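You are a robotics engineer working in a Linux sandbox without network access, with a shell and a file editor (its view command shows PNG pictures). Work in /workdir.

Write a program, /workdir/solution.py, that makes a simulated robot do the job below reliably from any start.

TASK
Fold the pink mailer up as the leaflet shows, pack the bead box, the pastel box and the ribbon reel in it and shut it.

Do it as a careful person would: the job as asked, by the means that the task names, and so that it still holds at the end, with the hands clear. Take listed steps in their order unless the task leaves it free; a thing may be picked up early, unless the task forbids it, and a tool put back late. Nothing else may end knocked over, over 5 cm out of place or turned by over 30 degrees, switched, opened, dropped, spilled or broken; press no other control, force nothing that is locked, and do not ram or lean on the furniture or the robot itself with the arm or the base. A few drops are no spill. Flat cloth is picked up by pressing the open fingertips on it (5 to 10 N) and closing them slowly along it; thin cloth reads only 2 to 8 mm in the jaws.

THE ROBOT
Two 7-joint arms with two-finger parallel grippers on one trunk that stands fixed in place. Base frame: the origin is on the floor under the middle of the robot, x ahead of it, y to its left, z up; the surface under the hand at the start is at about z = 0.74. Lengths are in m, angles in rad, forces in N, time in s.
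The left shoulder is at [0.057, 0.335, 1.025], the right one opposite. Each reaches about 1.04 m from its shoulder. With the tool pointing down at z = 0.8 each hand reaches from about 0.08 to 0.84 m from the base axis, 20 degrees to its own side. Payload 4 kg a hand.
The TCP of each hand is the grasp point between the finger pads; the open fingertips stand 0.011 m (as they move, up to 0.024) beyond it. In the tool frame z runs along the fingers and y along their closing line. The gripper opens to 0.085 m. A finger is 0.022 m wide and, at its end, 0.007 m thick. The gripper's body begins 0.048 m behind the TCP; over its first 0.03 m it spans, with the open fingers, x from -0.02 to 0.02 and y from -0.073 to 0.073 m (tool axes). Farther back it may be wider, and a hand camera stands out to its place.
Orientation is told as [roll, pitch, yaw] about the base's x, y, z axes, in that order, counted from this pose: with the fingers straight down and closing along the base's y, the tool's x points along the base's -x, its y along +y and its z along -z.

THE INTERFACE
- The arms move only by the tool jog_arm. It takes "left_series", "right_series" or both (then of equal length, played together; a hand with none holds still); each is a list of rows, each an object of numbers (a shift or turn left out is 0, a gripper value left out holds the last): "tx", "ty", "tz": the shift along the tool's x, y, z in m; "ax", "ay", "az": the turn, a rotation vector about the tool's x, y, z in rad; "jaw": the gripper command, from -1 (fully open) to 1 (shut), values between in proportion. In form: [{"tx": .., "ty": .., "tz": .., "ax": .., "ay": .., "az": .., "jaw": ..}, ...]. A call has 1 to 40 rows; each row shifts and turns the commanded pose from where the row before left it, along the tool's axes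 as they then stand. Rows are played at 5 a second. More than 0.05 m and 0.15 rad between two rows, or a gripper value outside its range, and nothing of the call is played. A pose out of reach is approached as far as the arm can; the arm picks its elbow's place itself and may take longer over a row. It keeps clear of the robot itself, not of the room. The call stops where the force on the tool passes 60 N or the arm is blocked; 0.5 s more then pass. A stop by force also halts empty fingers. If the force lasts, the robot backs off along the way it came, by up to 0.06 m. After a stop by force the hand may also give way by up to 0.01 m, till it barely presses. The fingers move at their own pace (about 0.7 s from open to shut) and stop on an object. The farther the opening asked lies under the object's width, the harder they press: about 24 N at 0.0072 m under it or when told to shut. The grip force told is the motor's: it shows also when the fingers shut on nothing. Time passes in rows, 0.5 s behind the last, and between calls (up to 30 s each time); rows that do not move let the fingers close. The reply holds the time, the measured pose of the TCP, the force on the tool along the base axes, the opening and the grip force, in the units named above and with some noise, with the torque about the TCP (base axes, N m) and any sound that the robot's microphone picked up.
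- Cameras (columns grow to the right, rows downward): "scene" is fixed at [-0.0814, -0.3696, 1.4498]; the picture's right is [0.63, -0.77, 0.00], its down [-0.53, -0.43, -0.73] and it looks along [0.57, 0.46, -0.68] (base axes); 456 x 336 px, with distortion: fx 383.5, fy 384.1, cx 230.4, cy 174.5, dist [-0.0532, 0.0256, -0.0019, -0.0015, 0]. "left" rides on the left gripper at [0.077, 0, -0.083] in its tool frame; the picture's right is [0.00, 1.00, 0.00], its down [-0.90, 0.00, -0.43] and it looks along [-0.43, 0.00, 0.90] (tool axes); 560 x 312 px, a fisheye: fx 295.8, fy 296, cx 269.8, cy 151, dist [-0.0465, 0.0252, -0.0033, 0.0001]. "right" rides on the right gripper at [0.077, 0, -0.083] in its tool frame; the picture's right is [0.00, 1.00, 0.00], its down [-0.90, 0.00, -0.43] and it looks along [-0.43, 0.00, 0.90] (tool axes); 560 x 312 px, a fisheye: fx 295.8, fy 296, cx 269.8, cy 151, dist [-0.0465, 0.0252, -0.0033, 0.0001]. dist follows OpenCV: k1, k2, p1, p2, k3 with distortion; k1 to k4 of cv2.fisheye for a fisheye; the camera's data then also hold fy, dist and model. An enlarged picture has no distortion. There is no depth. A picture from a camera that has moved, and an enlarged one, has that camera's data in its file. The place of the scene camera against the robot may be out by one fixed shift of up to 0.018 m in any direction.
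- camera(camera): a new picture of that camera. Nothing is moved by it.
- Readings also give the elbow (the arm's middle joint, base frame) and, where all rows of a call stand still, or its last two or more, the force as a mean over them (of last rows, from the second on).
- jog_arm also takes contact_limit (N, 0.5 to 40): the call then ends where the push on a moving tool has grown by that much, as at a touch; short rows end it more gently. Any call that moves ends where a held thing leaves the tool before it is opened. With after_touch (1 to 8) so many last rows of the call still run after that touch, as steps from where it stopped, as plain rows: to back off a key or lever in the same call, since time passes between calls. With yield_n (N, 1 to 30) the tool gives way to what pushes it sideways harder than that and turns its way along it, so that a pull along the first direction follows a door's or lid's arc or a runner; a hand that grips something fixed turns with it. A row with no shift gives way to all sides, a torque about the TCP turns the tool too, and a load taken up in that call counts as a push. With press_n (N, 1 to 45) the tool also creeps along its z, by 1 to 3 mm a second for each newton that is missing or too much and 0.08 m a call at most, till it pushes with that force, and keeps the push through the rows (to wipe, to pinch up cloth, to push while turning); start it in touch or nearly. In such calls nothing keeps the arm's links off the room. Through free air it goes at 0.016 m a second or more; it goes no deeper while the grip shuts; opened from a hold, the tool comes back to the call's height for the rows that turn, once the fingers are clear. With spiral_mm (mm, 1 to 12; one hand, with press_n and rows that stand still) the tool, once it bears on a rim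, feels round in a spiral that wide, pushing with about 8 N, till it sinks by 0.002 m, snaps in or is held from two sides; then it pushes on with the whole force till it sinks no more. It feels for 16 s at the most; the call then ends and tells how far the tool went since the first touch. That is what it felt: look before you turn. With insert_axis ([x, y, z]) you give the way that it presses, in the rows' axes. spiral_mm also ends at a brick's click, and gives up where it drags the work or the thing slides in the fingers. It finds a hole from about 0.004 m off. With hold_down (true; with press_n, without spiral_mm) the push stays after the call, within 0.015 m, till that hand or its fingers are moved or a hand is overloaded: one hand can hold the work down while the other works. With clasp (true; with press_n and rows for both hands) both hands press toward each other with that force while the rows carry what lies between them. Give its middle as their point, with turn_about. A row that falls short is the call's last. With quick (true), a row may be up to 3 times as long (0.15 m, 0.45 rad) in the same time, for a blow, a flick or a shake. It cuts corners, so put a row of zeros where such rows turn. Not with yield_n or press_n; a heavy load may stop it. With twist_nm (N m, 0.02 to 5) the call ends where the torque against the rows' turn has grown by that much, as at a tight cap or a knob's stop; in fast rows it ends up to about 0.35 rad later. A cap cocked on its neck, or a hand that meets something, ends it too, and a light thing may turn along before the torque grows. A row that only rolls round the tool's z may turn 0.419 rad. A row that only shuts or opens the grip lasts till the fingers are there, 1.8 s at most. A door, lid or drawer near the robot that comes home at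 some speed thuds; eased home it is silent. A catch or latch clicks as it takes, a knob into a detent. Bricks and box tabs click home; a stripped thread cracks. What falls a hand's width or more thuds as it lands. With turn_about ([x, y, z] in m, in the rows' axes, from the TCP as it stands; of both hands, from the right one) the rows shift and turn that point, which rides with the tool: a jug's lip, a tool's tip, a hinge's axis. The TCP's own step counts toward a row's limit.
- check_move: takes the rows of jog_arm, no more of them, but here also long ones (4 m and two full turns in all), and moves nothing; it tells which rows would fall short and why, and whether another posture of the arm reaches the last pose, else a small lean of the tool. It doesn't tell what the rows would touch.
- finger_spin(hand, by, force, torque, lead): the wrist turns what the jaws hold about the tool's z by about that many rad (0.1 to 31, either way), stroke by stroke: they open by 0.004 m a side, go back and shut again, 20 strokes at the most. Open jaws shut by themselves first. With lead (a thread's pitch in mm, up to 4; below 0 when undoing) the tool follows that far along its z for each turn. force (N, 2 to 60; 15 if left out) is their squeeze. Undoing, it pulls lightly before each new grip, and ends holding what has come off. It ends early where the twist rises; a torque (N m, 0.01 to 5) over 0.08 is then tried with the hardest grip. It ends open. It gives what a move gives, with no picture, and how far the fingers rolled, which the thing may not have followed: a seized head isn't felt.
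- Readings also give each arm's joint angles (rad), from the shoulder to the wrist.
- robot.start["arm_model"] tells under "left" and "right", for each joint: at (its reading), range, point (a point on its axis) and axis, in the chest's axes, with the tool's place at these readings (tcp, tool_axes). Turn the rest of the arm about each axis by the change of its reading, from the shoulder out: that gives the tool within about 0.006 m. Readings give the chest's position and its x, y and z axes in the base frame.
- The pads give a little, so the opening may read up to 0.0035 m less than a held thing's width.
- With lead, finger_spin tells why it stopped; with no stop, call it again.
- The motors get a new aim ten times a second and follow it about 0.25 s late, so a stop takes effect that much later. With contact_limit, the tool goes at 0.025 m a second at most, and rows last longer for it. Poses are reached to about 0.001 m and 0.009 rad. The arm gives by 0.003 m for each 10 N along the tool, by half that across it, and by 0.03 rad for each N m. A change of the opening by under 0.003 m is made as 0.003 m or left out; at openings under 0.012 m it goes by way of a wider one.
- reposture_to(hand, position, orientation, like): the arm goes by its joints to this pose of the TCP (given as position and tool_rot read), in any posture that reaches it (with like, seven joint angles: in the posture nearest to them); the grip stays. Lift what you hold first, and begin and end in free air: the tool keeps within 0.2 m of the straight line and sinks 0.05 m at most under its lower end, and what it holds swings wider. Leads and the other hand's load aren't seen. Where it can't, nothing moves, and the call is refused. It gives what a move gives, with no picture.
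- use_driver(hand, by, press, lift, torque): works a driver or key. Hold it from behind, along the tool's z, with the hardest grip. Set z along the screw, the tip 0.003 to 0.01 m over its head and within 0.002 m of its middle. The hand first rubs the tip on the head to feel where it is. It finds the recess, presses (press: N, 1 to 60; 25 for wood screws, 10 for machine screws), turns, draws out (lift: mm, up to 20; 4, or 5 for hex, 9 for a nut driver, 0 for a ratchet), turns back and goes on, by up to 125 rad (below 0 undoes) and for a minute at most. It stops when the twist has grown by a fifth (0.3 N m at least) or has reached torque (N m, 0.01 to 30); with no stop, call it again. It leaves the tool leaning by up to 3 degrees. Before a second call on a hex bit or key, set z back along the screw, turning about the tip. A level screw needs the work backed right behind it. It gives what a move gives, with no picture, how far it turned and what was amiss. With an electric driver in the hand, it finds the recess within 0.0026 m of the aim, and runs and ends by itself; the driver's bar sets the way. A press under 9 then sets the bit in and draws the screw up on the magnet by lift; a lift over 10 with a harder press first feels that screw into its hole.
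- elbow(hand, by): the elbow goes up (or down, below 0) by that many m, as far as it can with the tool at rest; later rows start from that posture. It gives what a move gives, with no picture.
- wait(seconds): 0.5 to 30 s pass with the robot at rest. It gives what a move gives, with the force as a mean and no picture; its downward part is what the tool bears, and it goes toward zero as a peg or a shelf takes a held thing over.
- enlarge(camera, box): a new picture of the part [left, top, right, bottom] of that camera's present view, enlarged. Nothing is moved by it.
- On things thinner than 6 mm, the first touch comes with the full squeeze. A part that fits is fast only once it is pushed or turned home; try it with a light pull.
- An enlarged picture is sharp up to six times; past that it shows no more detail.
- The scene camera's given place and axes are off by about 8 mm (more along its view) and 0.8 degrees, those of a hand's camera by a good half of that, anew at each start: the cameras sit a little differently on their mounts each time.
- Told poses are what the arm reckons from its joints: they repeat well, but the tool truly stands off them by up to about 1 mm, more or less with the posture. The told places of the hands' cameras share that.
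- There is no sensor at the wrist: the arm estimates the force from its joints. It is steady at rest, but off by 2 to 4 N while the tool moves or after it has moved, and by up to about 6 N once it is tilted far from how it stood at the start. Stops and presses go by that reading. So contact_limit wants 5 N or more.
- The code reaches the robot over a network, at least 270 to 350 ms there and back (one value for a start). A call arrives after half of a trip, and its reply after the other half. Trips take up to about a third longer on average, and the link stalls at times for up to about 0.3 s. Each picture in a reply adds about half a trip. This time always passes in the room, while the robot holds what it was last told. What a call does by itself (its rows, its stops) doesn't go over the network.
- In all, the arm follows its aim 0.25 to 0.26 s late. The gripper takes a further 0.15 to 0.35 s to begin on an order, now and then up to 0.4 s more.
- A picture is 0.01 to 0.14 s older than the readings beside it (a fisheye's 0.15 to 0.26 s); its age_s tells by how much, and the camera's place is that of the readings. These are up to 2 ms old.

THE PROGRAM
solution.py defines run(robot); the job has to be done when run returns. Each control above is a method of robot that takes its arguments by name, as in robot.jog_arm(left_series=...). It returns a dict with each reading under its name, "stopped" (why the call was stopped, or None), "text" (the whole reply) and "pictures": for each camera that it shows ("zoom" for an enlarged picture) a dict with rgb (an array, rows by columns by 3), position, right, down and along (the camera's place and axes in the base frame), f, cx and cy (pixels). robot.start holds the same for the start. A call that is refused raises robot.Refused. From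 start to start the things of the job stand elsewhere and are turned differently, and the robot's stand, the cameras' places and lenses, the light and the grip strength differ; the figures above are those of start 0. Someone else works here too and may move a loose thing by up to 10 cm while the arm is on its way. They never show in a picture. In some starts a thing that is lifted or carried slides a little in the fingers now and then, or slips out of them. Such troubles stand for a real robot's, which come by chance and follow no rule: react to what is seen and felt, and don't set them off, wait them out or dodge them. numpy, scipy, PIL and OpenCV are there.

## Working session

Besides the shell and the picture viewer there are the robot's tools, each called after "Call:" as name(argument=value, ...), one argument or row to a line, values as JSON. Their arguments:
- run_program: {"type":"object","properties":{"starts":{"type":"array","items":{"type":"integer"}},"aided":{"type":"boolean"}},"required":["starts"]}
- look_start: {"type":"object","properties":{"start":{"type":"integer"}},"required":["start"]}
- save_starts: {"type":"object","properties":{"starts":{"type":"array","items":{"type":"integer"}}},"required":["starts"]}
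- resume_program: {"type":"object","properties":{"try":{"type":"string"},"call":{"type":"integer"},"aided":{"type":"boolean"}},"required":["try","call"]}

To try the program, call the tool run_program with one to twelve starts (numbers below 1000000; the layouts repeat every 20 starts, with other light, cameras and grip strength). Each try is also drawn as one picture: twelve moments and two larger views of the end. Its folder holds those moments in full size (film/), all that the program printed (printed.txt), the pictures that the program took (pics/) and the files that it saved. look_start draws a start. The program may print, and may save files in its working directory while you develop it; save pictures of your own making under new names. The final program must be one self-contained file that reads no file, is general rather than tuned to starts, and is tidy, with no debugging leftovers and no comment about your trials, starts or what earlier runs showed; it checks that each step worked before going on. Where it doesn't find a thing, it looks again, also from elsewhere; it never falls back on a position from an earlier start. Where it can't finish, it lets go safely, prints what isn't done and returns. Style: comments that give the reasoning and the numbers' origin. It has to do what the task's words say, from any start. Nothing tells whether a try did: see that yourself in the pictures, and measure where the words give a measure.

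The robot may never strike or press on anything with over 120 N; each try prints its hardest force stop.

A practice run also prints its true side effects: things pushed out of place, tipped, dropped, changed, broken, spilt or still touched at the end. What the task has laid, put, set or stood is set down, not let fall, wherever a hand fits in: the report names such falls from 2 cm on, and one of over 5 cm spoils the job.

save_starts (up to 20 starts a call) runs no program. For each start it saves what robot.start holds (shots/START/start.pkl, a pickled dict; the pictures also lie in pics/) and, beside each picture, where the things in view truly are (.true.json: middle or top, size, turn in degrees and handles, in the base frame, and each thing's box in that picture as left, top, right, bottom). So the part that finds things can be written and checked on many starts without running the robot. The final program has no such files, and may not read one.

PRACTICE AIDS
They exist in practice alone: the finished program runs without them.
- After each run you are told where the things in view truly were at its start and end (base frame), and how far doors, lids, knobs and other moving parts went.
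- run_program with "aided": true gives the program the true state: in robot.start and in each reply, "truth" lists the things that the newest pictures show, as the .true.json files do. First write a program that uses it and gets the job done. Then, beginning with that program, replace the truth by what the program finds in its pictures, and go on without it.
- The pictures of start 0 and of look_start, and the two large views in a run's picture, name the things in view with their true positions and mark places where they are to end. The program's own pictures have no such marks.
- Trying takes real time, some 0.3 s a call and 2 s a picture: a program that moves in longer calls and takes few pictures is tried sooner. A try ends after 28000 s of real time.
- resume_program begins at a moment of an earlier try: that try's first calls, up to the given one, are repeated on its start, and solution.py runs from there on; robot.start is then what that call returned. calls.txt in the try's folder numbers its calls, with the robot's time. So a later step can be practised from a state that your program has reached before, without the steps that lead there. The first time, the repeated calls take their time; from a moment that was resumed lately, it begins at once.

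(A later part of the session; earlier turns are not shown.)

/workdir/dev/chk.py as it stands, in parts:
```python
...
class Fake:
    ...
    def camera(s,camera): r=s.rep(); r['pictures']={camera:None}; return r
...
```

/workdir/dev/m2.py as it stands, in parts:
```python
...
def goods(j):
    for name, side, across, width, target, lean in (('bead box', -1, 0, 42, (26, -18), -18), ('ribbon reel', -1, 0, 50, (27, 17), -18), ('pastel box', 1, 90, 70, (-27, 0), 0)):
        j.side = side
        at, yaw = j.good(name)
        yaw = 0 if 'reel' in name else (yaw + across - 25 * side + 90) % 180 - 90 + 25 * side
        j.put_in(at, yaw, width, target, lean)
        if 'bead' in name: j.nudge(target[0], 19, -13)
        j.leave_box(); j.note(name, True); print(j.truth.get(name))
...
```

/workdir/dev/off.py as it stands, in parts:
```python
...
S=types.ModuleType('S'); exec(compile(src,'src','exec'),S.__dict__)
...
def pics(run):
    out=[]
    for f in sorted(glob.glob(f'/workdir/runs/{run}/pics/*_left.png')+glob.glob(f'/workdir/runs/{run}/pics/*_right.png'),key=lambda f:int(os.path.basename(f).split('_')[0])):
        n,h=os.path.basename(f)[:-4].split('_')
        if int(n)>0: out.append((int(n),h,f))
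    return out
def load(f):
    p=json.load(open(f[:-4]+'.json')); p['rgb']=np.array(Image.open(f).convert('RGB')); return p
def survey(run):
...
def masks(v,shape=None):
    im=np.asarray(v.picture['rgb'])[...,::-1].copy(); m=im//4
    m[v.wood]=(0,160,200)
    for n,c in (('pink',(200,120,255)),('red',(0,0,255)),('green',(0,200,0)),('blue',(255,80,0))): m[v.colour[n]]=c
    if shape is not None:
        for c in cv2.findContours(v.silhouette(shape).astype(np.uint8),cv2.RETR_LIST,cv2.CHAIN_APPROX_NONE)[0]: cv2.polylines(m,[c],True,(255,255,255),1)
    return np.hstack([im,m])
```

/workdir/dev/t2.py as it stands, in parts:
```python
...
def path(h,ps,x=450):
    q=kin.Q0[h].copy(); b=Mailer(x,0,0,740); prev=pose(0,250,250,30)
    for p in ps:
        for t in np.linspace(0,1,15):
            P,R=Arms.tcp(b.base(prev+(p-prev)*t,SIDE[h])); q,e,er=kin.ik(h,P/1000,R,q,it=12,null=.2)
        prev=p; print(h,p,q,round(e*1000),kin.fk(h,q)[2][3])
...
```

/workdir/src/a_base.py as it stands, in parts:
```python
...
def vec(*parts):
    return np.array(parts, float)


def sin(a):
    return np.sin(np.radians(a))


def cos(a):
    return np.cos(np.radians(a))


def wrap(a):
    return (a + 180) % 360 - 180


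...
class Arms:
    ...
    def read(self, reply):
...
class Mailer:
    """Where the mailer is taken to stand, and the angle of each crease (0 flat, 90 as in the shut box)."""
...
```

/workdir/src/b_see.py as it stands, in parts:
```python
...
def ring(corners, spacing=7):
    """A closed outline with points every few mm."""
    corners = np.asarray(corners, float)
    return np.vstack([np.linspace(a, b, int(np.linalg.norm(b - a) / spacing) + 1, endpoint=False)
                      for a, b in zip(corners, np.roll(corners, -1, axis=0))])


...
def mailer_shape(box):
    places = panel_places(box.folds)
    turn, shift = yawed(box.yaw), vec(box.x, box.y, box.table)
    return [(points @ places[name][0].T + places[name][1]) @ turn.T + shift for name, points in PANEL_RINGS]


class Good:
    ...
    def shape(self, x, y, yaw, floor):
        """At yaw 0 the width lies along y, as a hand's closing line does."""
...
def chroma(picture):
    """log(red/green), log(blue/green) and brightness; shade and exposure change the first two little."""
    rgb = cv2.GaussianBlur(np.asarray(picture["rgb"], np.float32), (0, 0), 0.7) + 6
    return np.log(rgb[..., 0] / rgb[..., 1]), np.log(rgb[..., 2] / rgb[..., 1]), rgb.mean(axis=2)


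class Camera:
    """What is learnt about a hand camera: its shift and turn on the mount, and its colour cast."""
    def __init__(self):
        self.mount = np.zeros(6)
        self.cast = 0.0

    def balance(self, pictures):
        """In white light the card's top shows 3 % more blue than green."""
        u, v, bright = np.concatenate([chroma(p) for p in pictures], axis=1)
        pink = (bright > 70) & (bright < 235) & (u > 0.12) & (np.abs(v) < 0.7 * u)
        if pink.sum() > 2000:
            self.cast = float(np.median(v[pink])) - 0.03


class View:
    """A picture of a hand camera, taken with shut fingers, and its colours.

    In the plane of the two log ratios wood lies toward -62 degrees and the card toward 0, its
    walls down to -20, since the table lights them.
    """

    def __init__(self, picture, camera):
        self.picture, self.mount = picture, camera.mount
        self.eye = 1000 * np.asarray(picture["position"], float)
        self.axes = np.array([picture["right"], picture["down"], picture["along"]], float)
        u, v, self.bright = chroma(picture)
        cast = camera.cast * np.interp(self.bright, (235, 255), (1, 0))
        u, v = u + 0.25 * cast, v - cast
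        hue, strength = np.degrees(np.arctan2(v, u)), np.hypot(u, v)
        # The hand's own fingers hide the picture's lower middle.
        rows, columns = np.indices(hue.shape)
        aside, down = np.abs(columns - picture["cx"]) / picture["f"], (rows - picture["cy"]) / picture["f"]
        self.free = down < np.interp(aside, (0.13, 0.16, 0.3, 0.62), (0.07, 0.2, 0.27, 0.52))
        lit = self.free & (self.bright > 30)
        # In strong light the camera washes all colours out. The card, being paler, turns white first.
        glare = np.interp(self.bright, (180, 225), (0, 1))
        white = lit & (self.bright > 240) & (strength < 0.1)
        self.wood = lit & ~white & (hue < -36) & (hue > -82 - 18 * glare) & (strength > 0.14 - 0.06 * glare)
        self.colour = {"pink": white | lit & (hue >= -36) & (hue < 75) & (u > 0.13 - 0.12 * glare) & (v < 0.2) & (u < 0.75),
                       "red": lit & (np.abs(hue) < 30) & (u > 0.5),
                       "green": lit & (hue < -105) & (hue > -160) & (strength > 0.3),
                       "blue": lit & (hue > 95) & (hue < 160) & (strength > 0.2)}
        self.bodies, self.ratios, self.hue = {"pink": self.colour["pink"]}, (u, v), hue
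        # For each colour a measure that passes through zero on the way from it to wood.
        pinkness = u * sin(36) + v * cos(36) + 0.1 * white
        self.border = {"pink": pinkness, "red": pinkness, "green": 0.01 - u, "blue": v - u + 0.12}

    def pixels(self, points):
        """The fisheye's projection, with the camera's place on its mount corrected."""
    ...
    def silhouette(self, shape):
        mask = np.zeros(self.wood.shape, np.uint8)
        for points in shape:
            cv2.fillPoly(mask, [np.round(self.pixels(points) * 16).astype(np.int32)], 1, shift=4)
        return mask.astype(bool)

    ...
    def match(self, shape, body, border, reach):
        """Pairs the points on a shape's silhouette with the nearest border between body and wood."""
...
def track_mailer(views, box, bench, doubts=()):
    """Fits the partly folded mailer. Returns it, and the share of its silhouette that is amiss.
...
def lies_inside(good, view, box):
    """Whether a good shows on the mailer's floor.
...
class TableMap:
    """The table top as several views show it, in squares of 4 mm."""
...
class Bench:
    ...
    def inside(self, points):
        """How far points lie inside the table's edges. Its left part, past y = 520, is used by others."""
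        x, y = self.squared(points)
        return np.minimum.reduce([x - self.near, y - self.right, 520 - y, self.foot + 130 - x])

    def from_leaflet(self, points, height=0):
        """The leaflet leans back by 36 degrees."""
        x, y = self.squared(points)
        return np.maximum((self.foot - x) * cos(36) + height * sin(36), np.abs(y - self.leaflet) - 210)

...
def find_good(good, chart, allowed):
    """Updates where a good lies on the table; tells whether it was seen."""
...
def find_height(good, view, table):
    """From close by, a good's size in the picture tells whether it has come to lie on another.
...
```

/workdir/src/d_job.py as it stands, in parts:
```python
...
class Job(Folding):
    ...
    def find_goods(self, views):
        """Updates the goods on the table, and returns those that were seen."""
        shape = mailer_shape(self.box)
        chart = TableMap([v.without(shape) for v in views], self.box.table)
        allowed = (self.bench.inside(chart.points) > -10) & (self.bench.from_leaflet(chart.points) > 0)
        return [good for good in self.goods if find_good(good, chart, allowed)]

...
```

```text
truly, at the end (base frame, m): pink mailer right wall top middle [0.466, -0.075, 0.805], turned to 89.9 degrees (shut 90.0, open 0.0); pink mailer left wall top middle [0.47, 0.106, 0.804], turned to 92.6 degrees (shut 90.0, open 0.0); pink mailer right outer wall middle [0.466, -0.078, 0.773], turned to 89.6 degrees (shut 90.0, open 0.0); pink mailer left outer wall middle [0.47, 0.109, 0.773], turned to 89.6 degrees (shut 90.0, open 0.0); pink mailer left front ear middle [0.437, 0.106, 0.772], turned to 89.5 degrees (shut 90.0, open 0.0); pink mailer right inner wall middle [0.466, -0.071, 0.774], turned to 89.4 degrees (shut 90.0, open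 0.0); pink mailer right lid wing middle [0.467, -0.064, 0.779], turned to 96.6 degrees (shut 90.0, open 0.0); pink mailer left inner wall middle [0.47, 0.102, 0.773], turned to 86.8 degrees (shut 90.0, open 0.0); pink mailer lid middle [0.469, 0.015, 0.802], turned to 90.9 degrees (shut 90.0, open 0.0); pink mailer tuck flap middle [0.412, 0.017, 0.772], turned to 88.7 degrees (shut 90.0, open 0.0); pink mailer front wall middle [0.409, 0.017, 0.773], turned to 89.2 degrees (shut 90.0, open 0.0); pink mailer back wall middle [0.527, 0.014, 0.773], turned to 91.2 degrees (shut 90.0, open 0.0); owl wing middle [0.538, -0.465, 0.745], turned -76.0 degrees; owl beak middle [0.646, -0.481, 0.745], turned -55.0 degrees; mailer leaflet middle [0.827, 0.044, 0.873], turned -89.0 degrees
truly, parts that move: pink mailer right lid wing turns from 90 (shut) to 0 (open) degrees: 0 at the start, 0 to 164.1 on the way, 96.6 at the end; pink mailer right back ear turns from 90 (shut) to 0 (open) degrees: 0 at the start, -38.9 to 158.2 on the way, 89.5 at the end; pink mailer left inner wall turns from 90 (shut) to 0 (open) degrees: 0 at the start, 0 to 109.5 on the way, 86.8 at the end; pink mailer left wall top turns from 90 (shut) to 0 (open) degrees: 0 at the start, 0 to 99.7 on the way, 92.6 at the end; pink mailer left back ear turns from 90 (shut) to 0 (open) degrees: 0 at the start, -38.9 to 157.1 on the way, 89.5 at the end; pink mailer left outer wall turns from 90 (shut) to 0 (open) degrees: -0 at the start, -0 to 90.4 on the way, 89.6 at the end; pink mailer right inner wall turns from 90 (shut) to 0 (open) degrees: 0 at the start, 0 to 109.8 on the way, 89.4 at the end; pink mailer right wall top turns from 90 (shut) to 0 (open) degrees: 0 at the start, -0.1 to 98.8 on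 the way, 89.9 at the end
The mailer is folded, packed and shut.

start 422: the program ran to its end; ended at 859 s after 396 calls; force stops 0; side effects: none; picture: runs/053_start422/film.png
truly, at the start (base frame, m): pink mailer middle [0.412, -0.026, 0.741], turned -113.0 degrees; bead box middle [0.517, -0.326, 0.749], turned 83.0 degrees; pink mailer inside top [0.416, -0.028, 0.743], turned -113.0 degrees; pastel box middle [0.51, 0.293, 0.748], turned 12.0 degrees; ribbon reel middle [0.436, -0.28, 0.749], turned -162.0 degrees; pink mailer right lid wing middle [0.538, -0.193, 0.741], turned to 0.0 degrees (shut 90.0, open 0.0); pink mailer right back ear middle [0.45, -0.168, 0.741], turned to 0.0 degrees (shut 90.0, open 0.0); pink mailer right inner wall middle [0.337, -0.206, 0.741], turned to 0.0 degrees (shut 90.0, open 0.0); pink mailer right wall top middle [0.351, -0.174, 0.741], turned to 0.0 degrees (shut 90.0, open 0.0); pink mailer right outer wall middle [0.364, -0.142, 0.741], turned to -0.0 degrees (shut 90.0, open 0.0); pink mailer left wall top middle [0.473, 0.121, 0.741], turned to 0.0 degrees (shut 90.0, open 0.0); pink mailer left outer wall middle [0.46, 0.089, 0.741], turned to -0.0 degrees (shut 90.0, open 0.0); pink mailer left inner wall middle [0.486, 0.153, 0.741], turned to 0.0 degrees (shut 90.0, open 0.0); pink mailer left front ear middle [0.374, 0.115, 0.741], turned to -0.0 degrees (shut 90.0, open 0.0); pink mailer lid middle [0.578, -0.095, 0.741], turned to -0.0 degrees (shut 90.0, open 0.0); pink mailer back wall middle [0.496, -0.061, 0.741], turned to -0.0 degrees (shut 90.0, open 0.0)
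truly, at the end (base frame, m): pink mailer right wall top middle [0.46, -0.092, 0.805], turned to 82.1 degrees (shut 90.0, open 0.0); pink mailer left wall top middle [0.46, 0.089, 0.804], turned to 92.9 degrees (shut 90.0, open 0.0); pink mailer right outer wall middle [0.46, -0.095, 0.773], turned to 89.6 degrees (shut 90.0, open 0.0); pink mailer left outer wall middle [0.46, 0.092, 0.773], turned to 89.6 degrees (shut 90.0, open 0.0); pink mailer left front ear middle [0.427, 0.089, 0.772], turned to 89.5 degrees (shut 90.0, open 0.0); pink mailer right inner wall middle [0.46, -0.088, 0.774], turned to 97.2 degrees (shut 90.0, open 0.0); pink mailer right lid wing middle [0.461, -0.081, 0.779], turned to 95.1 degrees (shut 90.0, open 0.0); pink mailer left lid wing middle [0.461, 0.079, 0.779], turned to 95.1 degrees (shut 90.0, open 0.0); pink mailer left inner wall middle [0.46, 0.085, 0.773], turned to 86.5 degrees (shut 90.0, open 0.0); pink mailer lid middle [0.461, -0.001, 0.803], turned to 90.7 degrees (shut 90.0, open 0.0); pink mailer tuck flap middle [0.404, -0.001, 0.773], turned to 88.9 degrees (shut 90.0, open 0.0); pink mailer front wall middle [0.401, -0.001, 0.773], turned to 89.2 degrees (shut 90.0, open 0.0); pink mailer back wall middle [0.519, -0.001, 0.773], turned to 91.1 degrees (shut 90.0, open 0.0); owl wing middle [0.538, -0.515, 0.745], turned -76.0 degrees; owl beak middle [0.646, -0.531, 0.745], turned -55.0 degrees; owl belly middle [0.498, -0.615, 0.745], turned -114.0 degrees
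truly, parts that move: pink mailer right lid wing turns from 90 (shut) to 0 (open) degrees: 0 at the start, 0 to 161.7 on the way, 95.1 at the end; pink mailer right back ear turns from 90 (shut) to 0 (open) degrees: 0 at the start, -29.7 to 156.6 on the way, 89.5 at the end; pink mailer right inner wall turns from 90 (shut) to 0 (open) degrees: 0 at the start, 0 to 110.7 on the way, 97.2 at the end; pink mailer right wall top turns from 90 (shut) to 0 (open) degrees: 0 at the start, 0 to 97.7 on the way, 82.1 at the end; pink mailer right outer wall turns from 90 (shut) to 0 (open) degrees: -0 at the start, -0.1 to 90.4 on the way, 89.6 at the end; pink mailer left wall top turns from 90 (shut) to 0 (open) degrees: 0 at the start, 0 to 99 on the way, 92.9 at the end; pink mailer left outer wall turns from 90 (shut) to 0 (open) degrees: -0 at the start, -0 to 90.4 on the way, 89.6 at the end; pink mailer left inner wall turns from 90 (shut) to 0 (open) degrees: 0 at the start, 0 to 109.3 on the way, 86.5 at the end
The mailer is folded, packed and shut.
```

```bash
cd /workdir && cat > dev/t29.py <<'E'
import sys; sys.path.insert(0,'/workdir/dev')
from off import *
run=sys.argv[1]
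j=survey(run); print(j.notes,[c.cast for c in j.cameras.values()],vars(j.bench))
out=[]
for n,h,f in pics(run)[6:]:
    p=load(f)
    if p['position'][2]>0.97 or h!='left': continue
    v=S.View(p,j.cameras[h]); chart=S.TableMap([v],j.box.table); g=j.goods[1]
    allowed = (j.bench.inside(chart.points) > -10) & (j.bench.from_leaflet(chart.points) > 0)
    ok=S.find_good(g,chart,allowed); a=(g.place.copy(),g.yaw)
    S.find_height(g,v,j.box.table)
    print(n,ok,a[0],round(a[1]),g.raised,g.place,round(g.yaw))
    out.append(masks(v,g.shape(*g.place,g.yaw,j.box.table+g.raised)))
out=(out+[out[0]*0]*8)[:8]
cv2.imwrite('/tmp/w.png',cv2.resize(np.vstack([np.hstack(out[i:i+2]) for i in(0,2,4,6)]),None,fx=.8,fy=.8,interpolation=cv2.INTER_AREA))
E
python3 dev/t29.py 053_start426
```

```text
['survey share 0.96 fitting 1215 table 740.5'] [0.05627527952194214, -0.031116302562877535] {'yaw': np.float64(0.0), 'near': np.float64(198.0), 'right': np.float64(-482.0), 'foot': np.float64(682.0), 'leaflet': np.float64(-100.0)}
318 True [601.28 174.34] 13 0 [601.28 174.34] 13
329 True [601.34 183.  ] 20 0 [601.34 183.  ] 20
341 True [600.16 178.51] 27 0 [600.16 178.51] 27
353 True [665.65 247.88] 13 0 [665.65 247.88] 13
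364 True [672.3  236.07] 13 0 [672.3  236.07] 13
375 True [671.78 244.69] 20 0 [671.78 244.69] 20
386 True [678.54 241.35] 13 0 [678.54 241.35] 13
```

View /tmp/w.png

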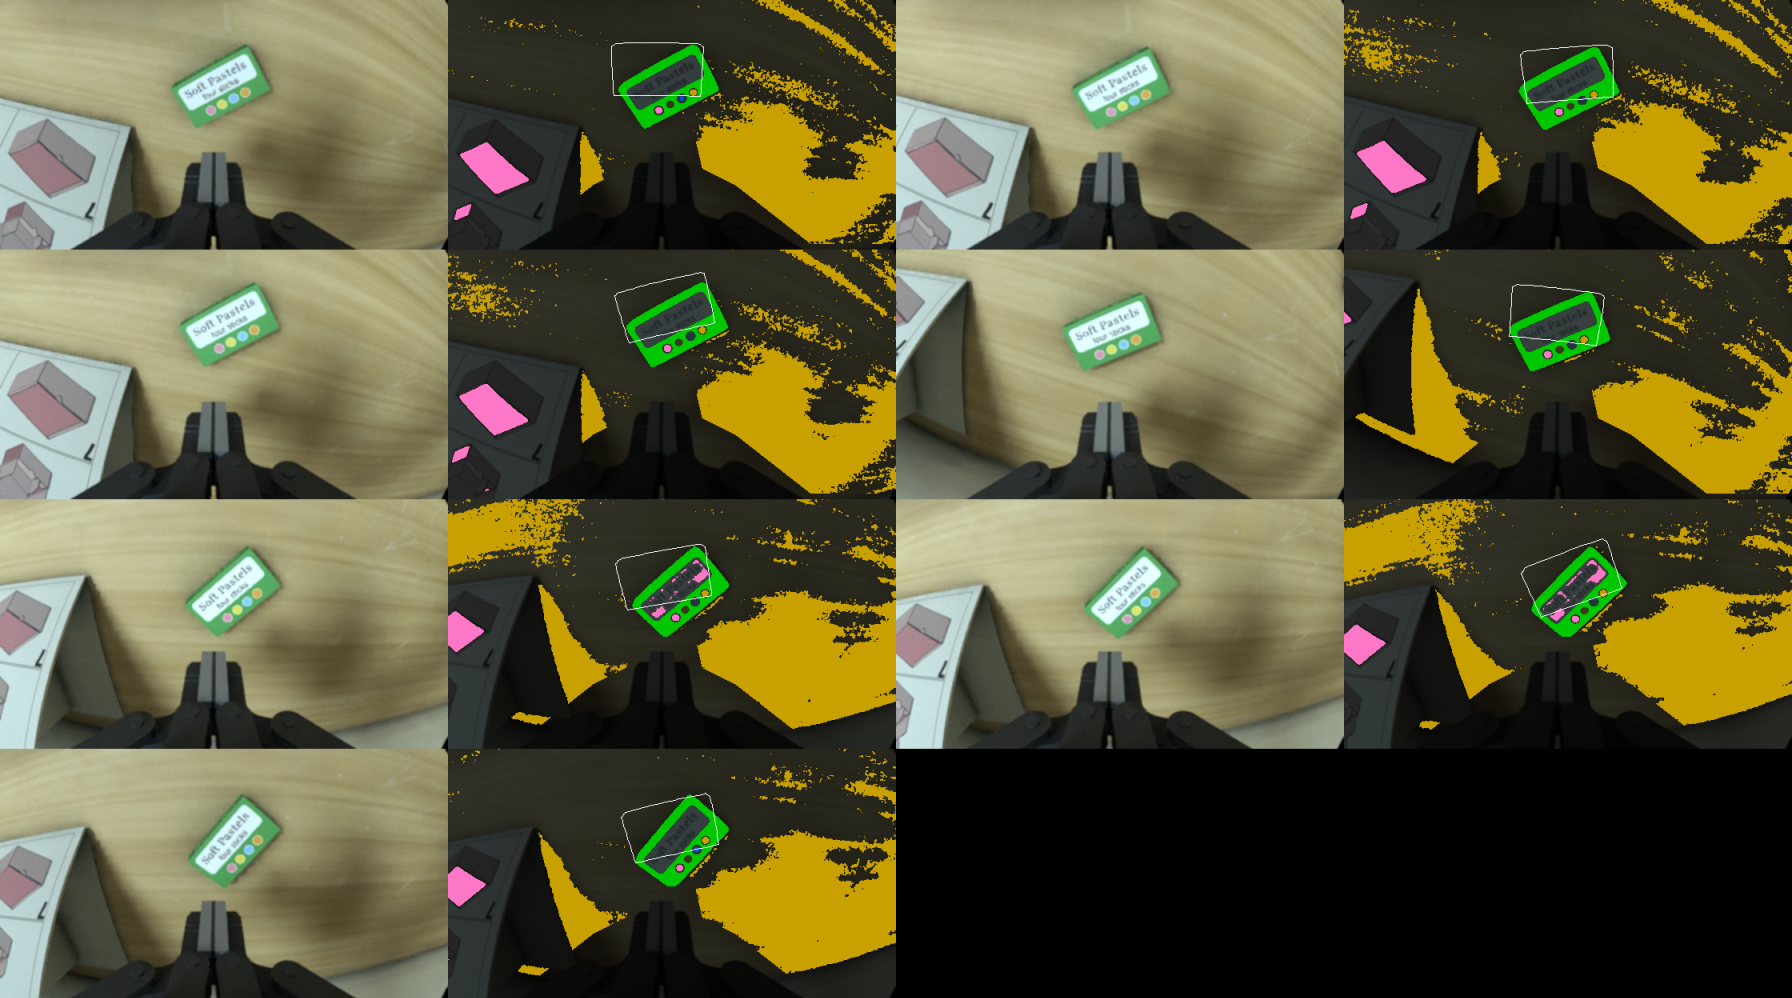

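```bash
cd /workdir && ls runs | cut -d_ -f1 | uniq -c | tail -22 | paste -s; cat > dev/t30.py <<'E'
# raw colours of wood and card for every camera recorded so far
import sys; sys.path.insert(0,'/workdir/dev')
from off import *
from multiprocessing import Pool
import pickle
def one(run):
    try: j=survey(run)
    except Exception as e: return None
    out=dict(run=run,box=vars(j.box),bench=vars(j.bench),cams={h:vars(c) for h,c in j.cameras.items()},goods=[(g.place,g.yaw) for g in j.goods],st={})
    P=pics(run)[:6]
    for hand in S.HANDS:
        W=[];K=[]
        for n,h,f in P:
            if h!=hand: continue
            p=load(f); v=S.View(p,j.cameras[h]); u,w,b=S.chroma(p)
            cov=v.silhouette(S.mailer_shape(j.box)); be=j.bench
            tab=v.silhouette([S.ring([(be.near+20,-330,740),(be.foot-10,-330,740),(be.foot-10,400,740),(be.near+20,400,740)],20)])
            wood=tab&~S.ndimage.binary_dilation(cov,iterations=5)&v.free; card=S.ndimage.binary_erosion(cov,iterations=4)&v.free
            W.append(np.c_[u[wood],w[wood],b[wood]]); K.append(np.c_[u[card],w[card],b[card]])
        W,K=np.vstack(W),np.vstack(K)
        out['st'][hand]=(W[::20],K[::20])
    return out
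runs=sorted(os.path.basename(r) for a in sys.argv[1:] for r in glob.glob('/workdir/runs/%s_*'%a))
with Pool(2) as P: R=[r for r in P.map(one,runs) if r]
pickle.dump(R,open('/workdir/dev/colours.pkl','wb')); print(len(runs),len(R))
E
time python3 dev/t30.py 039 045 047 049 050 051 053
cat > dev/t31.py <<'E'
import pickle,numpy as np,cv2
R=pickle.load(open('/workdir/dev/colours.pkl','rb'))
im=np.full((900,1000,3),255,np.uint8)
def xy(u,v): return int(150+u*1000),int(250-v*800)
cv2.line(im,xy(-.15,0),xy(.8,0),(0,0,0));cv2.line(im,xy(0,.3),xy(0,-.8),(0,0,0))
for a in(-36,-62,-82): cv2.line(im,xy(0,0),xy(np.cos(np.radians(a)),np.sin(np.radians(a))),(180,180,180))
rows=[]
for r in R:
    for h,(W,K) in r['st'].items():
        w,k=np.median(W[W[:,2]<235],0),np.median(K[K[:,2]<235],0); c=r['cams'][h]['cast']
        cv2.line(im,xy(*w[:2]),xy(*k[:2]),(220,220,220)); cv2.circle(im,xy(*w[:2]),3,(0,140,200),-1); cv2.circle(im,xy(*k[:2]),3,(200,100,255),-1)
        cv2.circle(im,xy(w[0]+.25*c,w[1]-c),2,(0,0,0),-1)
        rows.append((r['run'],h,*w,*k,c,np.degrees(np.arctan2(w[1]-c,w[0]+.25*c))))
cv2.imwrite('/tmp/w.png',im)
rows.sort(key=lambda r:r[-1])
for r in rows[:7]+rows[-5:]: print(r[:2],np.round(r[2:],2).tolist())
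A=np.array([r[2:] for r in rows]); print(np.round(np.percentile(A,[0,10,50,90,100],axis=0),2))
E
python3 dev/t31.py
```

```text
      2 027	      1 028	      1 029	      1 030	      1 031	      1 032	      1 033	      6 034	      4 035	      8 036	     12 037	      1 038	     12 039	     12 045	      1 046	     12 047	      1 048	     12 049	     12 050	     12 051	      1 052	     12 053
84 84
('053_start426', 'left') [0.02, -0.27, 167.76, 0.12, 0.1, 208.55, 0.06, -84.03]
('049_start330', 'left') [0.09, -0.32, 160.61, 0.21, 0.05, 196.42, 0.02, -74.81]
('045_start229', 'right') [0.09, -0.33, 214.78, 0.21, -0.0, 225.28, -0.04, -74.64]
('047_start305', 'right') [0.1, -0.35, 147.41, 0.22, 0.04, 179.82, 0.01, -74.27]
('047_start307', 'left') [0.1, -0.31, 169.29, 0.19, 0.04, 202.07, 0.01, -72.92]
('053_start417', 'left') [0.1, -0.33, 154.79, 0.23, 0.03, 186.97, -0.0, -72.91]
('047_start308', 'right') [0.11, -0.31, 147.89, 0.24, 0.05, 167.63, 0.02, -70.87]
('051_start408', 'right') [0.22, -0.39, 119.84, 0.33, -0.07, 204.93, -0.1, -56.82]
('053_start413', 'left') [0.25, -0.43, 133.72, 0.36, -0.05, 184.79, -0.09, -56.78]
('047_start303', 'left') [0.27, -0.42, 157.75, 0.37, -0.02, 176.43, -0.06, -55.17]
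('053_start419', 'left') [0.27, -0.4, 143.06, 0.39, -0.02, 181.59, -0.05, -53.56]
('053_start413', 'right') [0.27, -0.42, 146.48, 0.39, -0.08, 190.34, -0.11, -52.52]
[[ 2.0000e-02 -5.2000e-01  1.1467e+02  1.2000e-01 -1.0000e-01  1.4774e+02
  -1.4000e-01 -8.4030e+01]
 [ 1.3000e-01 -4.1000e-01  1.3497e+02  2.4000e-01 -4.0000e-02  1.6603e+02
  -7.0000e-02 -6.8010e+01]
 [ 1.8000e-01 -3.6000e-01  1.5428e+02  2.9000e-01  1.0000e-02  1.8838e+02
  -2.0000e-02 -6.3040e+01]
 [ 2.2000e-01 -3.1000e-01  1.7783e+02  3.4000e-01  6.0000e-02  2.1239e+02
   2.0000e-02 -5.8550e+01]
 [ 2.8000e-01 -2.3000e-01  2.1478e+02  3.9000e-01  1.1000e-01  2.2528e+02
   8.0000e-02 -5.2520e+01]]
real	2m31.554s
user	4m41.660s
sys	0m3.026s
```

View /tmp/w.png

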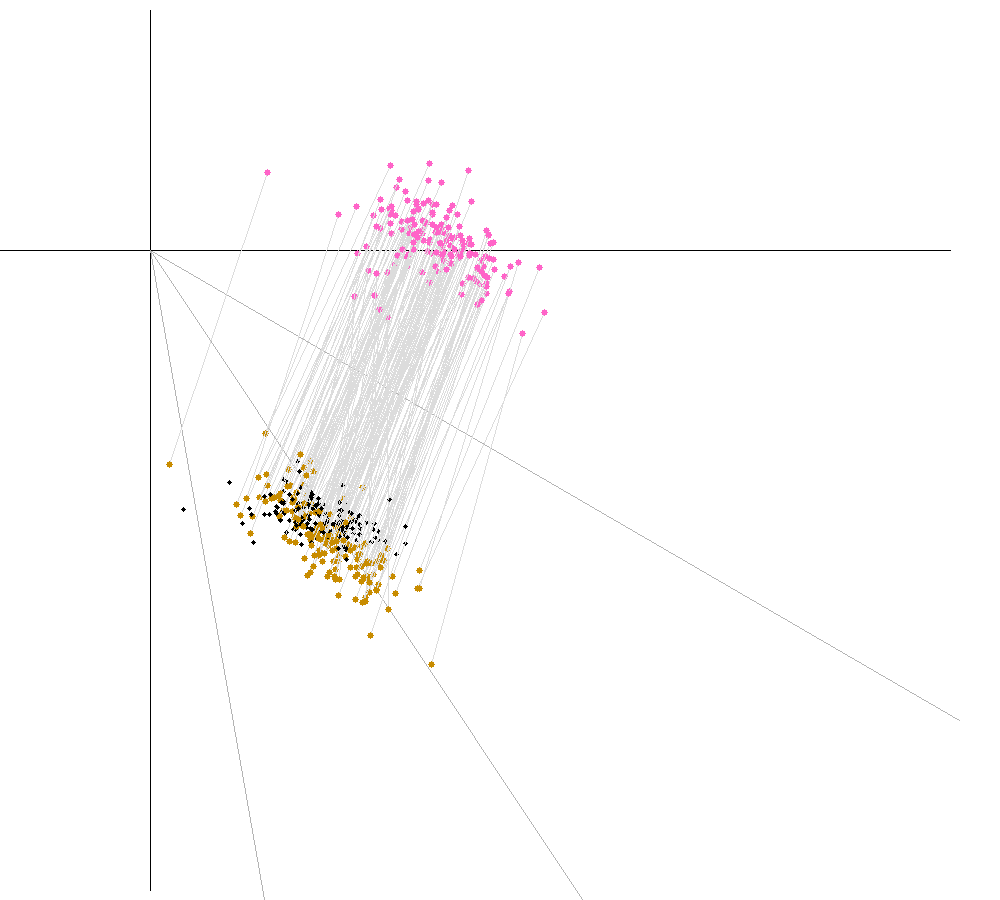

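```bash
cd /workdir && cp -r src dev/bak053 && python3 - <<'E'
def sub(f,a,b):
    s=open(f).read(); assert s.count(a)==1,(f,a,s.count(a)); open(f,'w').write(s.replace(a,b))
B='src/b_see.py'
sub(B,'''        self.cast = 0.0

    def balance(self, pictures):
        """In white light the card's top shows 3 % more blue than green."""
        u, v, bright = np.concatenate([chroma(p) for p in pictures], axis=1)
        pink = (bright > 70) & (bright < 235) & (u > 0.12) & (np.abs(v) < 0.7 * u)
        if pink.sum() > 2000:
            self.cast = float(np.median(v[pink])) - 0.03
''','''        self.cast = np.zeros(2)

    def balance(self, pictures):
        """In white light the table shows 18 % more red than green, and the card's top 3 % more blue.

        The table fills most of each picture, and little else is as short of blue.
        """
        u, v, bright = np.concatenate([chroma(p) for p in pictures], axis=1)
        wood = (bright > 90) & (bright < 205) & (v < -0.18) & (u > -0.15)
        if wood.sum() > 2000:
            self.cast[0] = np.median(u[wood]) - 0.18
        u = u - self.cast[0]
        pink = (bright > 70) & (bright < 235) & (u > 0.15) & (np.abs(v) < 0.7 * u)
        if pink.sum() > 2000:
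            self.cast[1] = np.median(v[pink]) - 0.03
''')
sub(B,'''        cast = camera.cast * np.interp(self.bright, (235, 255), (1, 0))
        u, v = u + 0.25 * cast, v - cast
''','''        # What is burnt out has no cast.
        share = np.interp(self.bright, (235, 255), (1, 0))
        u, v = u - camera.cast[0] * share, v - camera.cast[1] * share
''')
E
cat > dev/t32.py <<'E'
# balance check against the geometric medians, also with made-up casts
import sys; sys.path.insert(0,'/workdir/dev')
from off import *
import pickle
R=pickle.load(open('/workdir/dev/colours.pkl','rb')); rows=[]
for r in R:
    P=pics(r['run'])[:6]
    for h,(W,K) in r['st'].items():
        ps=[load(f) for n,hh,f in P if hh==h]; c=S.Camera(); c.balance(ps)
        w,k=np.median(W[W[:,2]<235],0)[:2]-c.cast,np.median(K[K[:,2]<235],0)[:2]-c.cast
        e=0
        for d in((.13,.13),(-.13,.13),(.13,-.13),(-.13,-.13)):
            d=np.array(d)-c.cast
            q=[dict(rgb=np.clip((p['rgb']+6.)*np.exp([d[0],0,d[1]])-6,0,255)) for p in ps]; c2=S.Camera(); c2.balance(q); e=max(e,np.abs(c2.cast-c.cast-d).max())
        rows.append((r['run'],h,*c.cast,*w,np.degrees(np.arctan2(w[1],w[0])),*k,e))
A=np.array([r[2:] for r in rows]); print('cast u v, wood u v hue, card u v, err'); print(np.round(np.percentile(A,[0,5,50,95,100],axis=0),2))
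for i in (4,7):
    rows.sort(key=lambda r:r[2+i])
    for r in (rows[:3] if i==4 else [])+rows[-3:]: print(r[:2],np.round(r[2:],2).tolist())
E
time python3 dev/t32.py
```

```text
cast u v, wood u v hue, card u v, err
[[ -0.16  -0.14   0.12  -0.39 -68.96   0.18   0.03   0.  ]
 [ -0.06  -0.09   0.17  -0.37 -63.77   0.24   0.03   0.  ]
 [ -0.    -0.02   0.18  -0.34 -62.29   0.3    0.03   0.01]
 [  0.05   0.04   0.19  -0.3  -59.51   0.32   0.03   0.22]
 [  0.1    0.08   0.21  -0.26 -56.51   0.34   0.04   0.26]]
('045_start237', 'right') [0.02, -0.03, 0.14, -0.37, -68.96, 0.29, 0.03, 0.08]
('045_start267', 'left') [0.05, -0.04, 0.13, -0.32, -67.97, 0.21, 0.03, 0.26]
('045_start267', 'right') [0.03, -0.05, 0.12, -0.29, -66.94, 0.23, 0.03, 0.25]
('053_start413', 'right') [0.07, -0.11, 0.2, -0.31, -57.74, 0.32, 0.03, 0.04]
('051_start408', 'left') [-0.01, -0.08, 0.18, -0.28, -56.97, 0.32, 0.03, 0.11]
('045_start211', 'right') [-0.01, -0.05, 0.18, -0.26, -56.51, 0.34, 0.03, 0.05]
('045_start267', 'right') [0.03, -0.05, 0.12, -0.29, -66.94, 0.23, 0.03, 0.25]
('045_start229', 'right') [-0.07, -0.05, 0.16, -0.28, -60.85, 0.28, 0.04, 0.25]
('045_start267', 'left') [0.05, -0.04, 0.13, -0.32, -67.97, 0.21, 0.03, 0.26]
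real	0m24.963s
user	0m22.025s
sys	0m2.992s
```

```bash
cd /workdir && python3 - <<'E'
def sub(f,a,b):
    s=open(f).read(); assert s.count(a)==1,(f,a,s.count(a)); open(f,'w').write(s.replace(a,b))
B='src/b_see.py'
s=open(B).read(); a=s.index('    def balance'); b=s.index('class View')
open(B,'w').write(s[:a]+'''    def balance(self, pictures):
        """In white light the table has the log ratios 0.18 and -0.34, and the card's top 0.29 and 0.03.

        The table fills most of each picture and little else is as short of blue, so it gives the
        cast in red and a first idea of that in blue. The card, which varies less, settles the latter.
        """
        u, v, bright = np.concatenate([chroma(p) for p in pictures], axis=1)
        wood = (bright > 90) & (bright < 205) & (v < -0.15) & (u > -0.15)
        if wood.sum() > 2000:
            self.cast = vec(np.median(u[wood]) - 0.18, np.median(v[wood]) + 0.34)
        pink = (bright > 70) & (bright < 235) & (u - self.cast[0] > 0.15) & (np.abs(v - self.cast[1] - 0.03) < 0.17)
        if pink.sum() > 2000:
            self.cast[1] = np.median(v[pink]) - 0.03


'''+s[b:])
E
python3 dev/t32.py; python3 dev/t29.py 053_start426
```

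```text
cast u v, wood u v hue, card u v, err
[[ -0.16  -0.14   0.12  -0.39 -68.92   0.18   0.03   0.  ]
 [ -0.06  -0.09   0.17  -0.37 -63.64   0.24   0.03   0.  ]
 [ -0.    -0.02   0.18  -0.34 -62.07   0.3    0.03   0.01]
 [  0.05   0.04   0.19  -0.3  -59.     0.32   0.03   0.03]
 [  0.1    0.08   0.21  -0.27 -55.9    0.35   0.05   0.06]]
('045_start237', 'right') [0.02, -0.03, 0.14, -0.37, -68.92, 0.29, 0.03, 0.01]
('045_start267', 'left') [0.05, -0.04, 0.13, -0.32, -67.8, 0.21, 0.03, 0.01]
('045_start267', 'right') [0.03, -0.05, 0.12, -0.29, -66.69, 0.23, 0.03, 0.01]
('053_start413', 'right') [0.07, -0.11, 0.2, -0.31, -57.7, 0.32, 0.03, 0.03]
('051_start408', 'left') [-0.01, -0.08, 0.18, -0.28, -56.79, 0.32, 0.03, 0.06]
('045_start211', 'right') [-0.02, -0.05, 0.18, -0.27, -55.9, 0.35, 0.03, 0.05]
('050_start344', 'right') [-0.02, -0.02, 0.18, -0.31, -59.46, 0.29, 0.03, 0.04]
('045_start211', 'right') [-0.02, -0.05, 0.18, -0.27, -55.9, 0.35, 0.03, 0.05]
('051_start408', 'left') [-0.01, -0.08, 0.18, -0.28, -56.79, 0.32, 0.03, 0.06]
['survey share 0.98 fitting 1799 table 740.5'] [array([-0.16,  0.06]), array([-0.02, -0.03])] {'yaw': np.float64(0.0), 'near': np.float64(198.0), 'right': np.float64(-482.0), 'foot': np.float64(682.0), 'leaflet': np.float64(-96.0)}
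318 True [614.9 186.2] 43 0 [614.9 186.2] 43
329 True [614.62 186.43] 43 0 [614.62 186.43] 43
341 True [613.53 190.47] 43 0 [613.53 190.47] 43
353 True [679.65 255.03] 43 0 [679.65 255.03] 43
364 True [686.05 248.26] 45 0 [686.05 248.26] 45
375 True [686.78 248.61] 45 0 [686.78 248.61] 45
386 True [692.01 248.32] 50 0 [692.01 248.32] 50
```

```bash
cd /workdir && cat > dev/t33.py <<'E'
# old (dev/bak053) against new vision on the looks of dev runs
import sys; sys.path.insert(0,'/workdir/dev')
import off
from off import *
import pickle,re
from multiprocessing import Pool
O=types.ModuleType('O'); exec(compile(''.join(open(f).read() for f in sorted(glob.glob('/workdir/dev/bak053/[a-y]_*.py'))),'old','exec'),O.__dict__)
def one(run):
    d='/workdir/runs/'+run; res=dict(run=run)
    for tag,M in (('old',O),('new',S)):
        off.S=M; j=off.survey(run); off.S=S
        r=res[tag]=dict(survey=j.notes,box=(j.box.x,j.box.y,j.box.yaw,j.box.table),bench=list(vars(j.bench).values()),goods=[g.place for g in j.goods],looks=[],spots=[],watch=[])
        for l in open(d+'/notes.txt'):
            m=re.match(r'#(\d+) (look|bead|pastel|ribbon)',l)
            if not m: continue
            n=int(m.group(1)); h,p,mount,cast,bx,T=pickle.load(open(d+'/view%03d.pkl'%n,'rb'))
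            b=M.Mailer(0,0,0,0); vars(b).update(bx); v=M.View(p,j.cameras[h]); j.box=b
            if m.group(2)=='look':
                seen,mis=M.track_mailer([v],b,j.bench); t=T['pink mailer']; j.box=seen
                fe={k:seen.folds[k]-T['pink mailer '+kk]['now'] for k,kk in (('front','front wall'),('back','back wall'),('lid','lid'),('tuck','tuck flap'),('left wing','left lid wing'),('right wing','right lid wing'),('left front ear',)*2,('left back ear',)*2,('right front ear',)*2,('right back ear',)*2) if 'pink mailer '+kk in T and seen.folds[k] not in(0,90)}
                found=j.find_goods([v]); ge=[(g.name,float(np.linalg.norm(g.place-1e3*np.array(T[g.name]['centre'][:2])))) for g in found]
                ins=[(g.name,bool(M.lies_inside(g,v,seen)),bool(np.linalg.norm(np.array(T[g.name]['centre'][:2])-t['centre'][:2])<.08)) for g in j.goods] if b.folds['left outer']==90==b.folds['right outer'] and b.folds['lid']<5 else []
                r['looks'].append((n,mis,seen.x-1e3*t['centre'][0],seen.y-1e3*t['centre'][1],M.wrap(seen.yaw-t['yaw']-90),fe,ge,ins))
            else:
                g=[g for g in j.goods if g.name.startswith(m.group(2))][0]; ok=g in j.find_goods([v])
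                if ok: M.find_height(g,v,b.table)
                t=T[g.name]; r['spots'].append((n,g.name,ok,float(np.linalg.norm(g.place-1e3*np.array(t['centre'][:2]))) if ok else 99,0 if g.round else (g.yaw-t['yaw']+45)%90-45,g.raised))
    return res
runs=sorted(os.path.basename(r) for a in sys.argv[1:] for r in glob.glob('/workdir/runs/%s_*'%a))
with Pool(2) as P: R=P.map(one,runs,1)
pickle.dump(R,open('/workdir/dev/reg.pkl','wb'))
E
export OMP_NUM_THREADS=1 OPENBLAS_NUM_THREADS=1; time python3 dev/t33.py 045 047 049 050
```

```text
Still running in the background as job /tmp/bash_jobs.1000/4dce786e66f5 (pid 13294).
```

```bash
cd /workdir && grep -n "def front_wall" -A48 src/c_fold.py; sed -n 20,48p runs/053_start426/calls.txt | paste -s | cut -c1-900
```

```text
122:    def front_wall(self):
123-        """Raises the front wall of the flat blank.
124-
125-        No finger gets under flat card. So the other hand holds the floor down, and a fingertip
126-        pushes against the wall's free edge and takes it up by friction: the fresh crease wants
127-        15 N for that, or about 8 mm of bite. From 40 degrees the wall springs back to some 12,
128-        and a second, equal stroke meets no edge but goes under the wall like a wedge.
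129-        """
130-        y, width = 30, LID_X - WALL_X
131-
132-        def edge(x, z, tilt=0):
133-            return with_point((-11, 0, 0), (x, y, z), 0, (-tilt, 0))
134-
135-        def lift(bite, step):
136-            reach = width - bite
137-            return [edge(-WALL_X - reach * cos(a), table + reach * sin(a), 0.3 * a) for a in range(0, 41, step)]
138-
139-        def push(a):
140-            point, normal = outer_face("front", -WALL_X - 45, y, {"front": a})
141-            return touching(point, normal, 0, ramp(a, (50, 110, 170), ((-12, 5), (-14, 15), (-18, 15))))
142-
143-        def braced():
144-            """The push against the wall's edge."""
145-            return (idle - self.arms.force[self.hand("own")]) @ yawed(self.box.yaw)[:, 0]
146-
147-        holder = pose(42, y, CARD + 14, -130, (25.3, -21.2))
148-        above = pose(60, -100, 150, -90)
149-        self.go(own=[edge(-LID_X - 20, 150), edge(-LID_X - 7, 40), edge(-LID_X - 7, 9)],
150-                other=[above, shifted(holder, z=60), holder])
151-        idle = self.arms.force[self.hand("own")]
152-        self.hold("other", 28)
153-        held, place = self.at("other"), copy.copy(self.box)
154-        table = self.touch("own")
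155-        if table > 2 or held[2] < table + 2:
156-            raise Trouble("the blank is not where it was seen")
157-        creased = self.bent(8, "front")
158-        for attempt in range(5):
159-            bite = 8
160-            self.work(step=4, own=[edge(-LID_X + bite, table - 0.5)])
161-            if not creased:
162-                bite += np.clip(0.8 * (15 + attempt - braced()), -2, 5)
163-                self.work(step=4, own=[edge(-LID_X + bite, table - 0.5)])
164-                self.note("bite %.1f braced %.1f" % (bite, braced()))
165-                # A finger that meets no edge has gone under a wall that an earlier stroke has creased.
166-                creased = attempt > 0 and braced() < 6
167-            self.work(step=8, own=lift(bite, 8 if creased else 4))
168-            self.note("lift braced %.1f" % braced())
169-            if creased and braced() < 9:
170-                break
20 58.4 s jog_arm	21 60.9 s jog_arm	22 61.2 s camera	23 67.2 s jog_arm	24 69.2 s jog_arm	25 70.7 s jog_arm	26 72.5 s jog_arm	27 74.4 s jog_arm	28 75.4 s jog_arm	29 78.5 s jog_arm	30 81.6 s jog_arm	31 84.7 s jog_arm	32 90.5 s jog_arm	33 91.6 s jog_arm	34 93.9 s jog_arm	35 94.3 s camera	36 101.7 s jog_arm	37 103.8 s jog_arm	38 105.3 s jog_arm	39 107.1 s jog_arm	40 108.9 s jog_arm	41 110.0 s jog_arm	42 113.0 s jog_arm	43 114.5 s jog_arm	44 116.1 s jog_arm	45 118.2 s jog_arm	46 120.4 s jog_arm	47 130.3 s wait	48 133.4 s jog_arm
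```

```bash
tail -n 25 /tmp/bash_jobs.1000/4dce786e66f5/stderr | cut -c1-220
```

```text
    seen,mis=M.track_mailer([v],b,j.bench); t=T['pink mailer']; j.box=seen
             ~~~~~~~~~~~~~~^^^^^^^^^^^^^^^
  File "old", line 638, in track_mailer
  File "old", line 636, in best_at
  File "old", line 636, in <genexpr>
  File "old", line 621, in fitted
KeyError: 'front'
"""

The above exception was the direct cause of the following exception:

Traceback (most recent call last):
  File "/workdir/dev/t33.py", line 30, in <module>
    with Pool(2) as P: R=P.map(one,runs,1)
                         ~~~~~^^^^^^^^^^^^
KeyError: 'front'

real	9m52.342s
user	18m52.163s
sys	0m3.494s
```

```bash
cd /workdir && sed -i 's/vars(b).update(bx); v=M.View/f0=b.folds; vars(b).update(bx); b.folds={**f0,**b.folds}; v=M.View/' dev/t33.py && cat > dev/t34.py <<'E'
import pickle,numpy as np
np.set_printoptions(precision=3,suppress=True,linewidth=170)
R=pickle.load(open('/workdir/dev/reg.pkl','rb')); q=[50,90,99,100]
for tag in('old','new'):
    L=[(r['run'],)+l for r in R for l in r[tag]['looks']]; Sp=[(r['run'],)+l for r in R for l in r[tag]['spots']]
    print(tag,len(L),'survey fitting min',min(int(r[tag]['survey'][0].split()[4]) for r in R),'goods missed',sum(g is None for r in R for g in r[tag]['goods']))
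    print(' misfit',np.percentile([l[2] for l in L],q),'xy',np.percentile([np.hypot(l[3],l[4]) for l in L],q),'yaw',np.percentile([abs(l[5]) for l in L],q))
    print(' folds',np.percentile([abs(e) for l in L for e in l[6].values()],q),'goods',len([1 for l in L for g in l[7]]),np.percentile([g[1] for l in L for g in l[7]],q))
    print(' inside wrong',[(l[0],l[1],g) for l in L for g in l[8] if g[1]!=g[2]][:8])
    print(' spots',len(Sp),np.percentile([s[4] for s in Sp],q),np.percentile([abs(s[5]) for s in Sp],q),'raised',sum(s[6]>0 for s in Sp))
for r in R:
    d=np.array(r['new']['bench'])-r['old']['bench']
    if (np.abs(d)>(1,5,9,9,30)).any(): print('bench',r['run'],np.array(r['old']['bench']),np.array(r['new']['bench']))
    for a,b in zip(r['old']['looks'],r['new']['looks']):
        if b[1]>a[1]+.012 or np.hypot(*b[2:4])>np.hypot(*a[2:4])+2.5: print('worse',r['run'],a[0],np.array(a[1:5]),np.array(b[1:5]))
        for g in b[6]:
            if g[1]>15: print('good off',r['run'],a[0],g,[x for x in a[6] if x[0]==g[0]])
E
export OMP_NUM_THREADS=1 OPENBLAS_NUM_THREADS=1; time python3 dev/t33.py 045 047 049 050 && python3 dev/t34.py | head -60
```

```text
Still running in the background as job /tmp/bash_jobs.1000/47a452b7f596 (pid 13357).
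```

```bash
cat /tmp/bash_jobs.1000/47a452b7f596/stdout | cut -c1-260
```

```text
old 1131 survey fitting min 1500 goods missed 1
 misfit [0.004 0.009 0.069 0.165] xy [ 1.812  3.401  4.705 34.242] yaw [0.272 0.554 0.748 1.014]
 folds [ 2.088  6.41  11.059 22.207] goods 1932 [  2.403   4.861   9.836 104.978]
 inside wrong [('045_start229', 387, ('bead box', False, True)), ('045_start229', 387, ('ribbon reel', False, True))]
 spots 199 [1.319 2.506 3.379 4.025] [0.157 0.547 1.059 1.635] raised 0
new 1131 survey fitting min 1501 goods missed 0
 misfit [0.004 0.009 0.069 0.167] xy [ 1.783  3.306  4.466 33.699] yaw [0.278 0.546 0.714 0.969]
 folds [ 1.987  6.464 10.831 22.314] goods 1944 [  2.406   4.91    9.799 105.088]
 inside wrong [('045_start229', 387, ('bead box', False, True)), ('045_start229', 387, ('ribbon reel', False, True))]
 spots 199 [1.319 2.42  3.456 3.909] [0.149 0.57  1.162 1.564] raised 0
good off 045_start200 102 ('pastel box', 15.378300747108439) [('pastel box', 18.056375569412456)]
good off 045_start200 257 ('pastel box', 17.454974830614795) [('pastel box', 5.234564846325043)]
good off 045_start200 268 ('pastel box', 17.341142518078833) [('pastel box', 3.141065242013545)]
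good off 045_start200 303 ('pastel box', 18.32917333654032) [('pastel box', 4.382717588002696)]
good off 045_start237 312 ('pastel box', 29.617308291128733) [('pastel box', 29.54897251289073)]
good off 049_start320 303 ('ribbon reel', 96.57432236597653) [('ribbon reel', 96.44549412506268)]
good off 049_start320 352 ('ribbon reel', 97.31676435090729) [('ribbon reel', 97.09527679002223)]
good off 049_start320 372 ('ribbon reel', 98.24736401896195) [('ribbon reel', 98.05637227968953)]
good off 049_start331 282 ('ribbon reel', 105.088484499048) [('ribbon reel', 104.97846495286322)]
good off 050_start351 302 ('ribbon reel', 103.51108436792568) [('ribbon reel', 104.06170102523144)]
```

```bash
cd /workdir && cat > dev/t35.py <<'E'
import sys; sys.path.insert(0,'/workdir/dev')
from off import *
import pickle
out=[]
for run,n in (('049_start320',352),('049_start331',282),('050_start351',302),('045_start200',257)):
    j=survey(run); h,p,mount,cast,bx,T=pickle.load(open('/workdir/runs/%s/view%03d.pkl'%(run,n),'rb'))
    b=S.Mailer(0,0,0,0); f0=b.folds; vars(b).update(bx); b.folds={**f0,**b.folds}; v=S.View(p,j.cameras[h]); j.box,_=S.track_mailer([v],b,j.bench)
    g=j.goods[1 if '200' in run else 2]; j.find_goods([v]); print(run,g.place,T[g.name]['centre'])
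    m=masks(v,g.shape(*g.place,g.yaw,740)); cv2.circle(m,tuple(int(c) for c in v.pixels(1e3*np.array(T[g.name]['centre']))),14,(255,255,0),1); out.append(m)
cv2.imwrite('/tmp/w.png',cv2.resize(np.vstack([np.hstack(out[i:i+2]) for i in(0,2)]),None,fx=.85,fy=.85,interpolation=cv2.INTER_AREA))
E
python3 dev/t35.py
```

```text
049_start320 [ 482.42 -386.59] [0.438, -0.3, 0.836]
049_start331 [ 489.35 -393.78] [0.44, -0.301, 0.837]
050_start351 [ 488.24 -392.1 ] [0.441, -0.3, 0.836]
045_start200 [426.79 359.29] [0.413, 0.37, 0.748]
```

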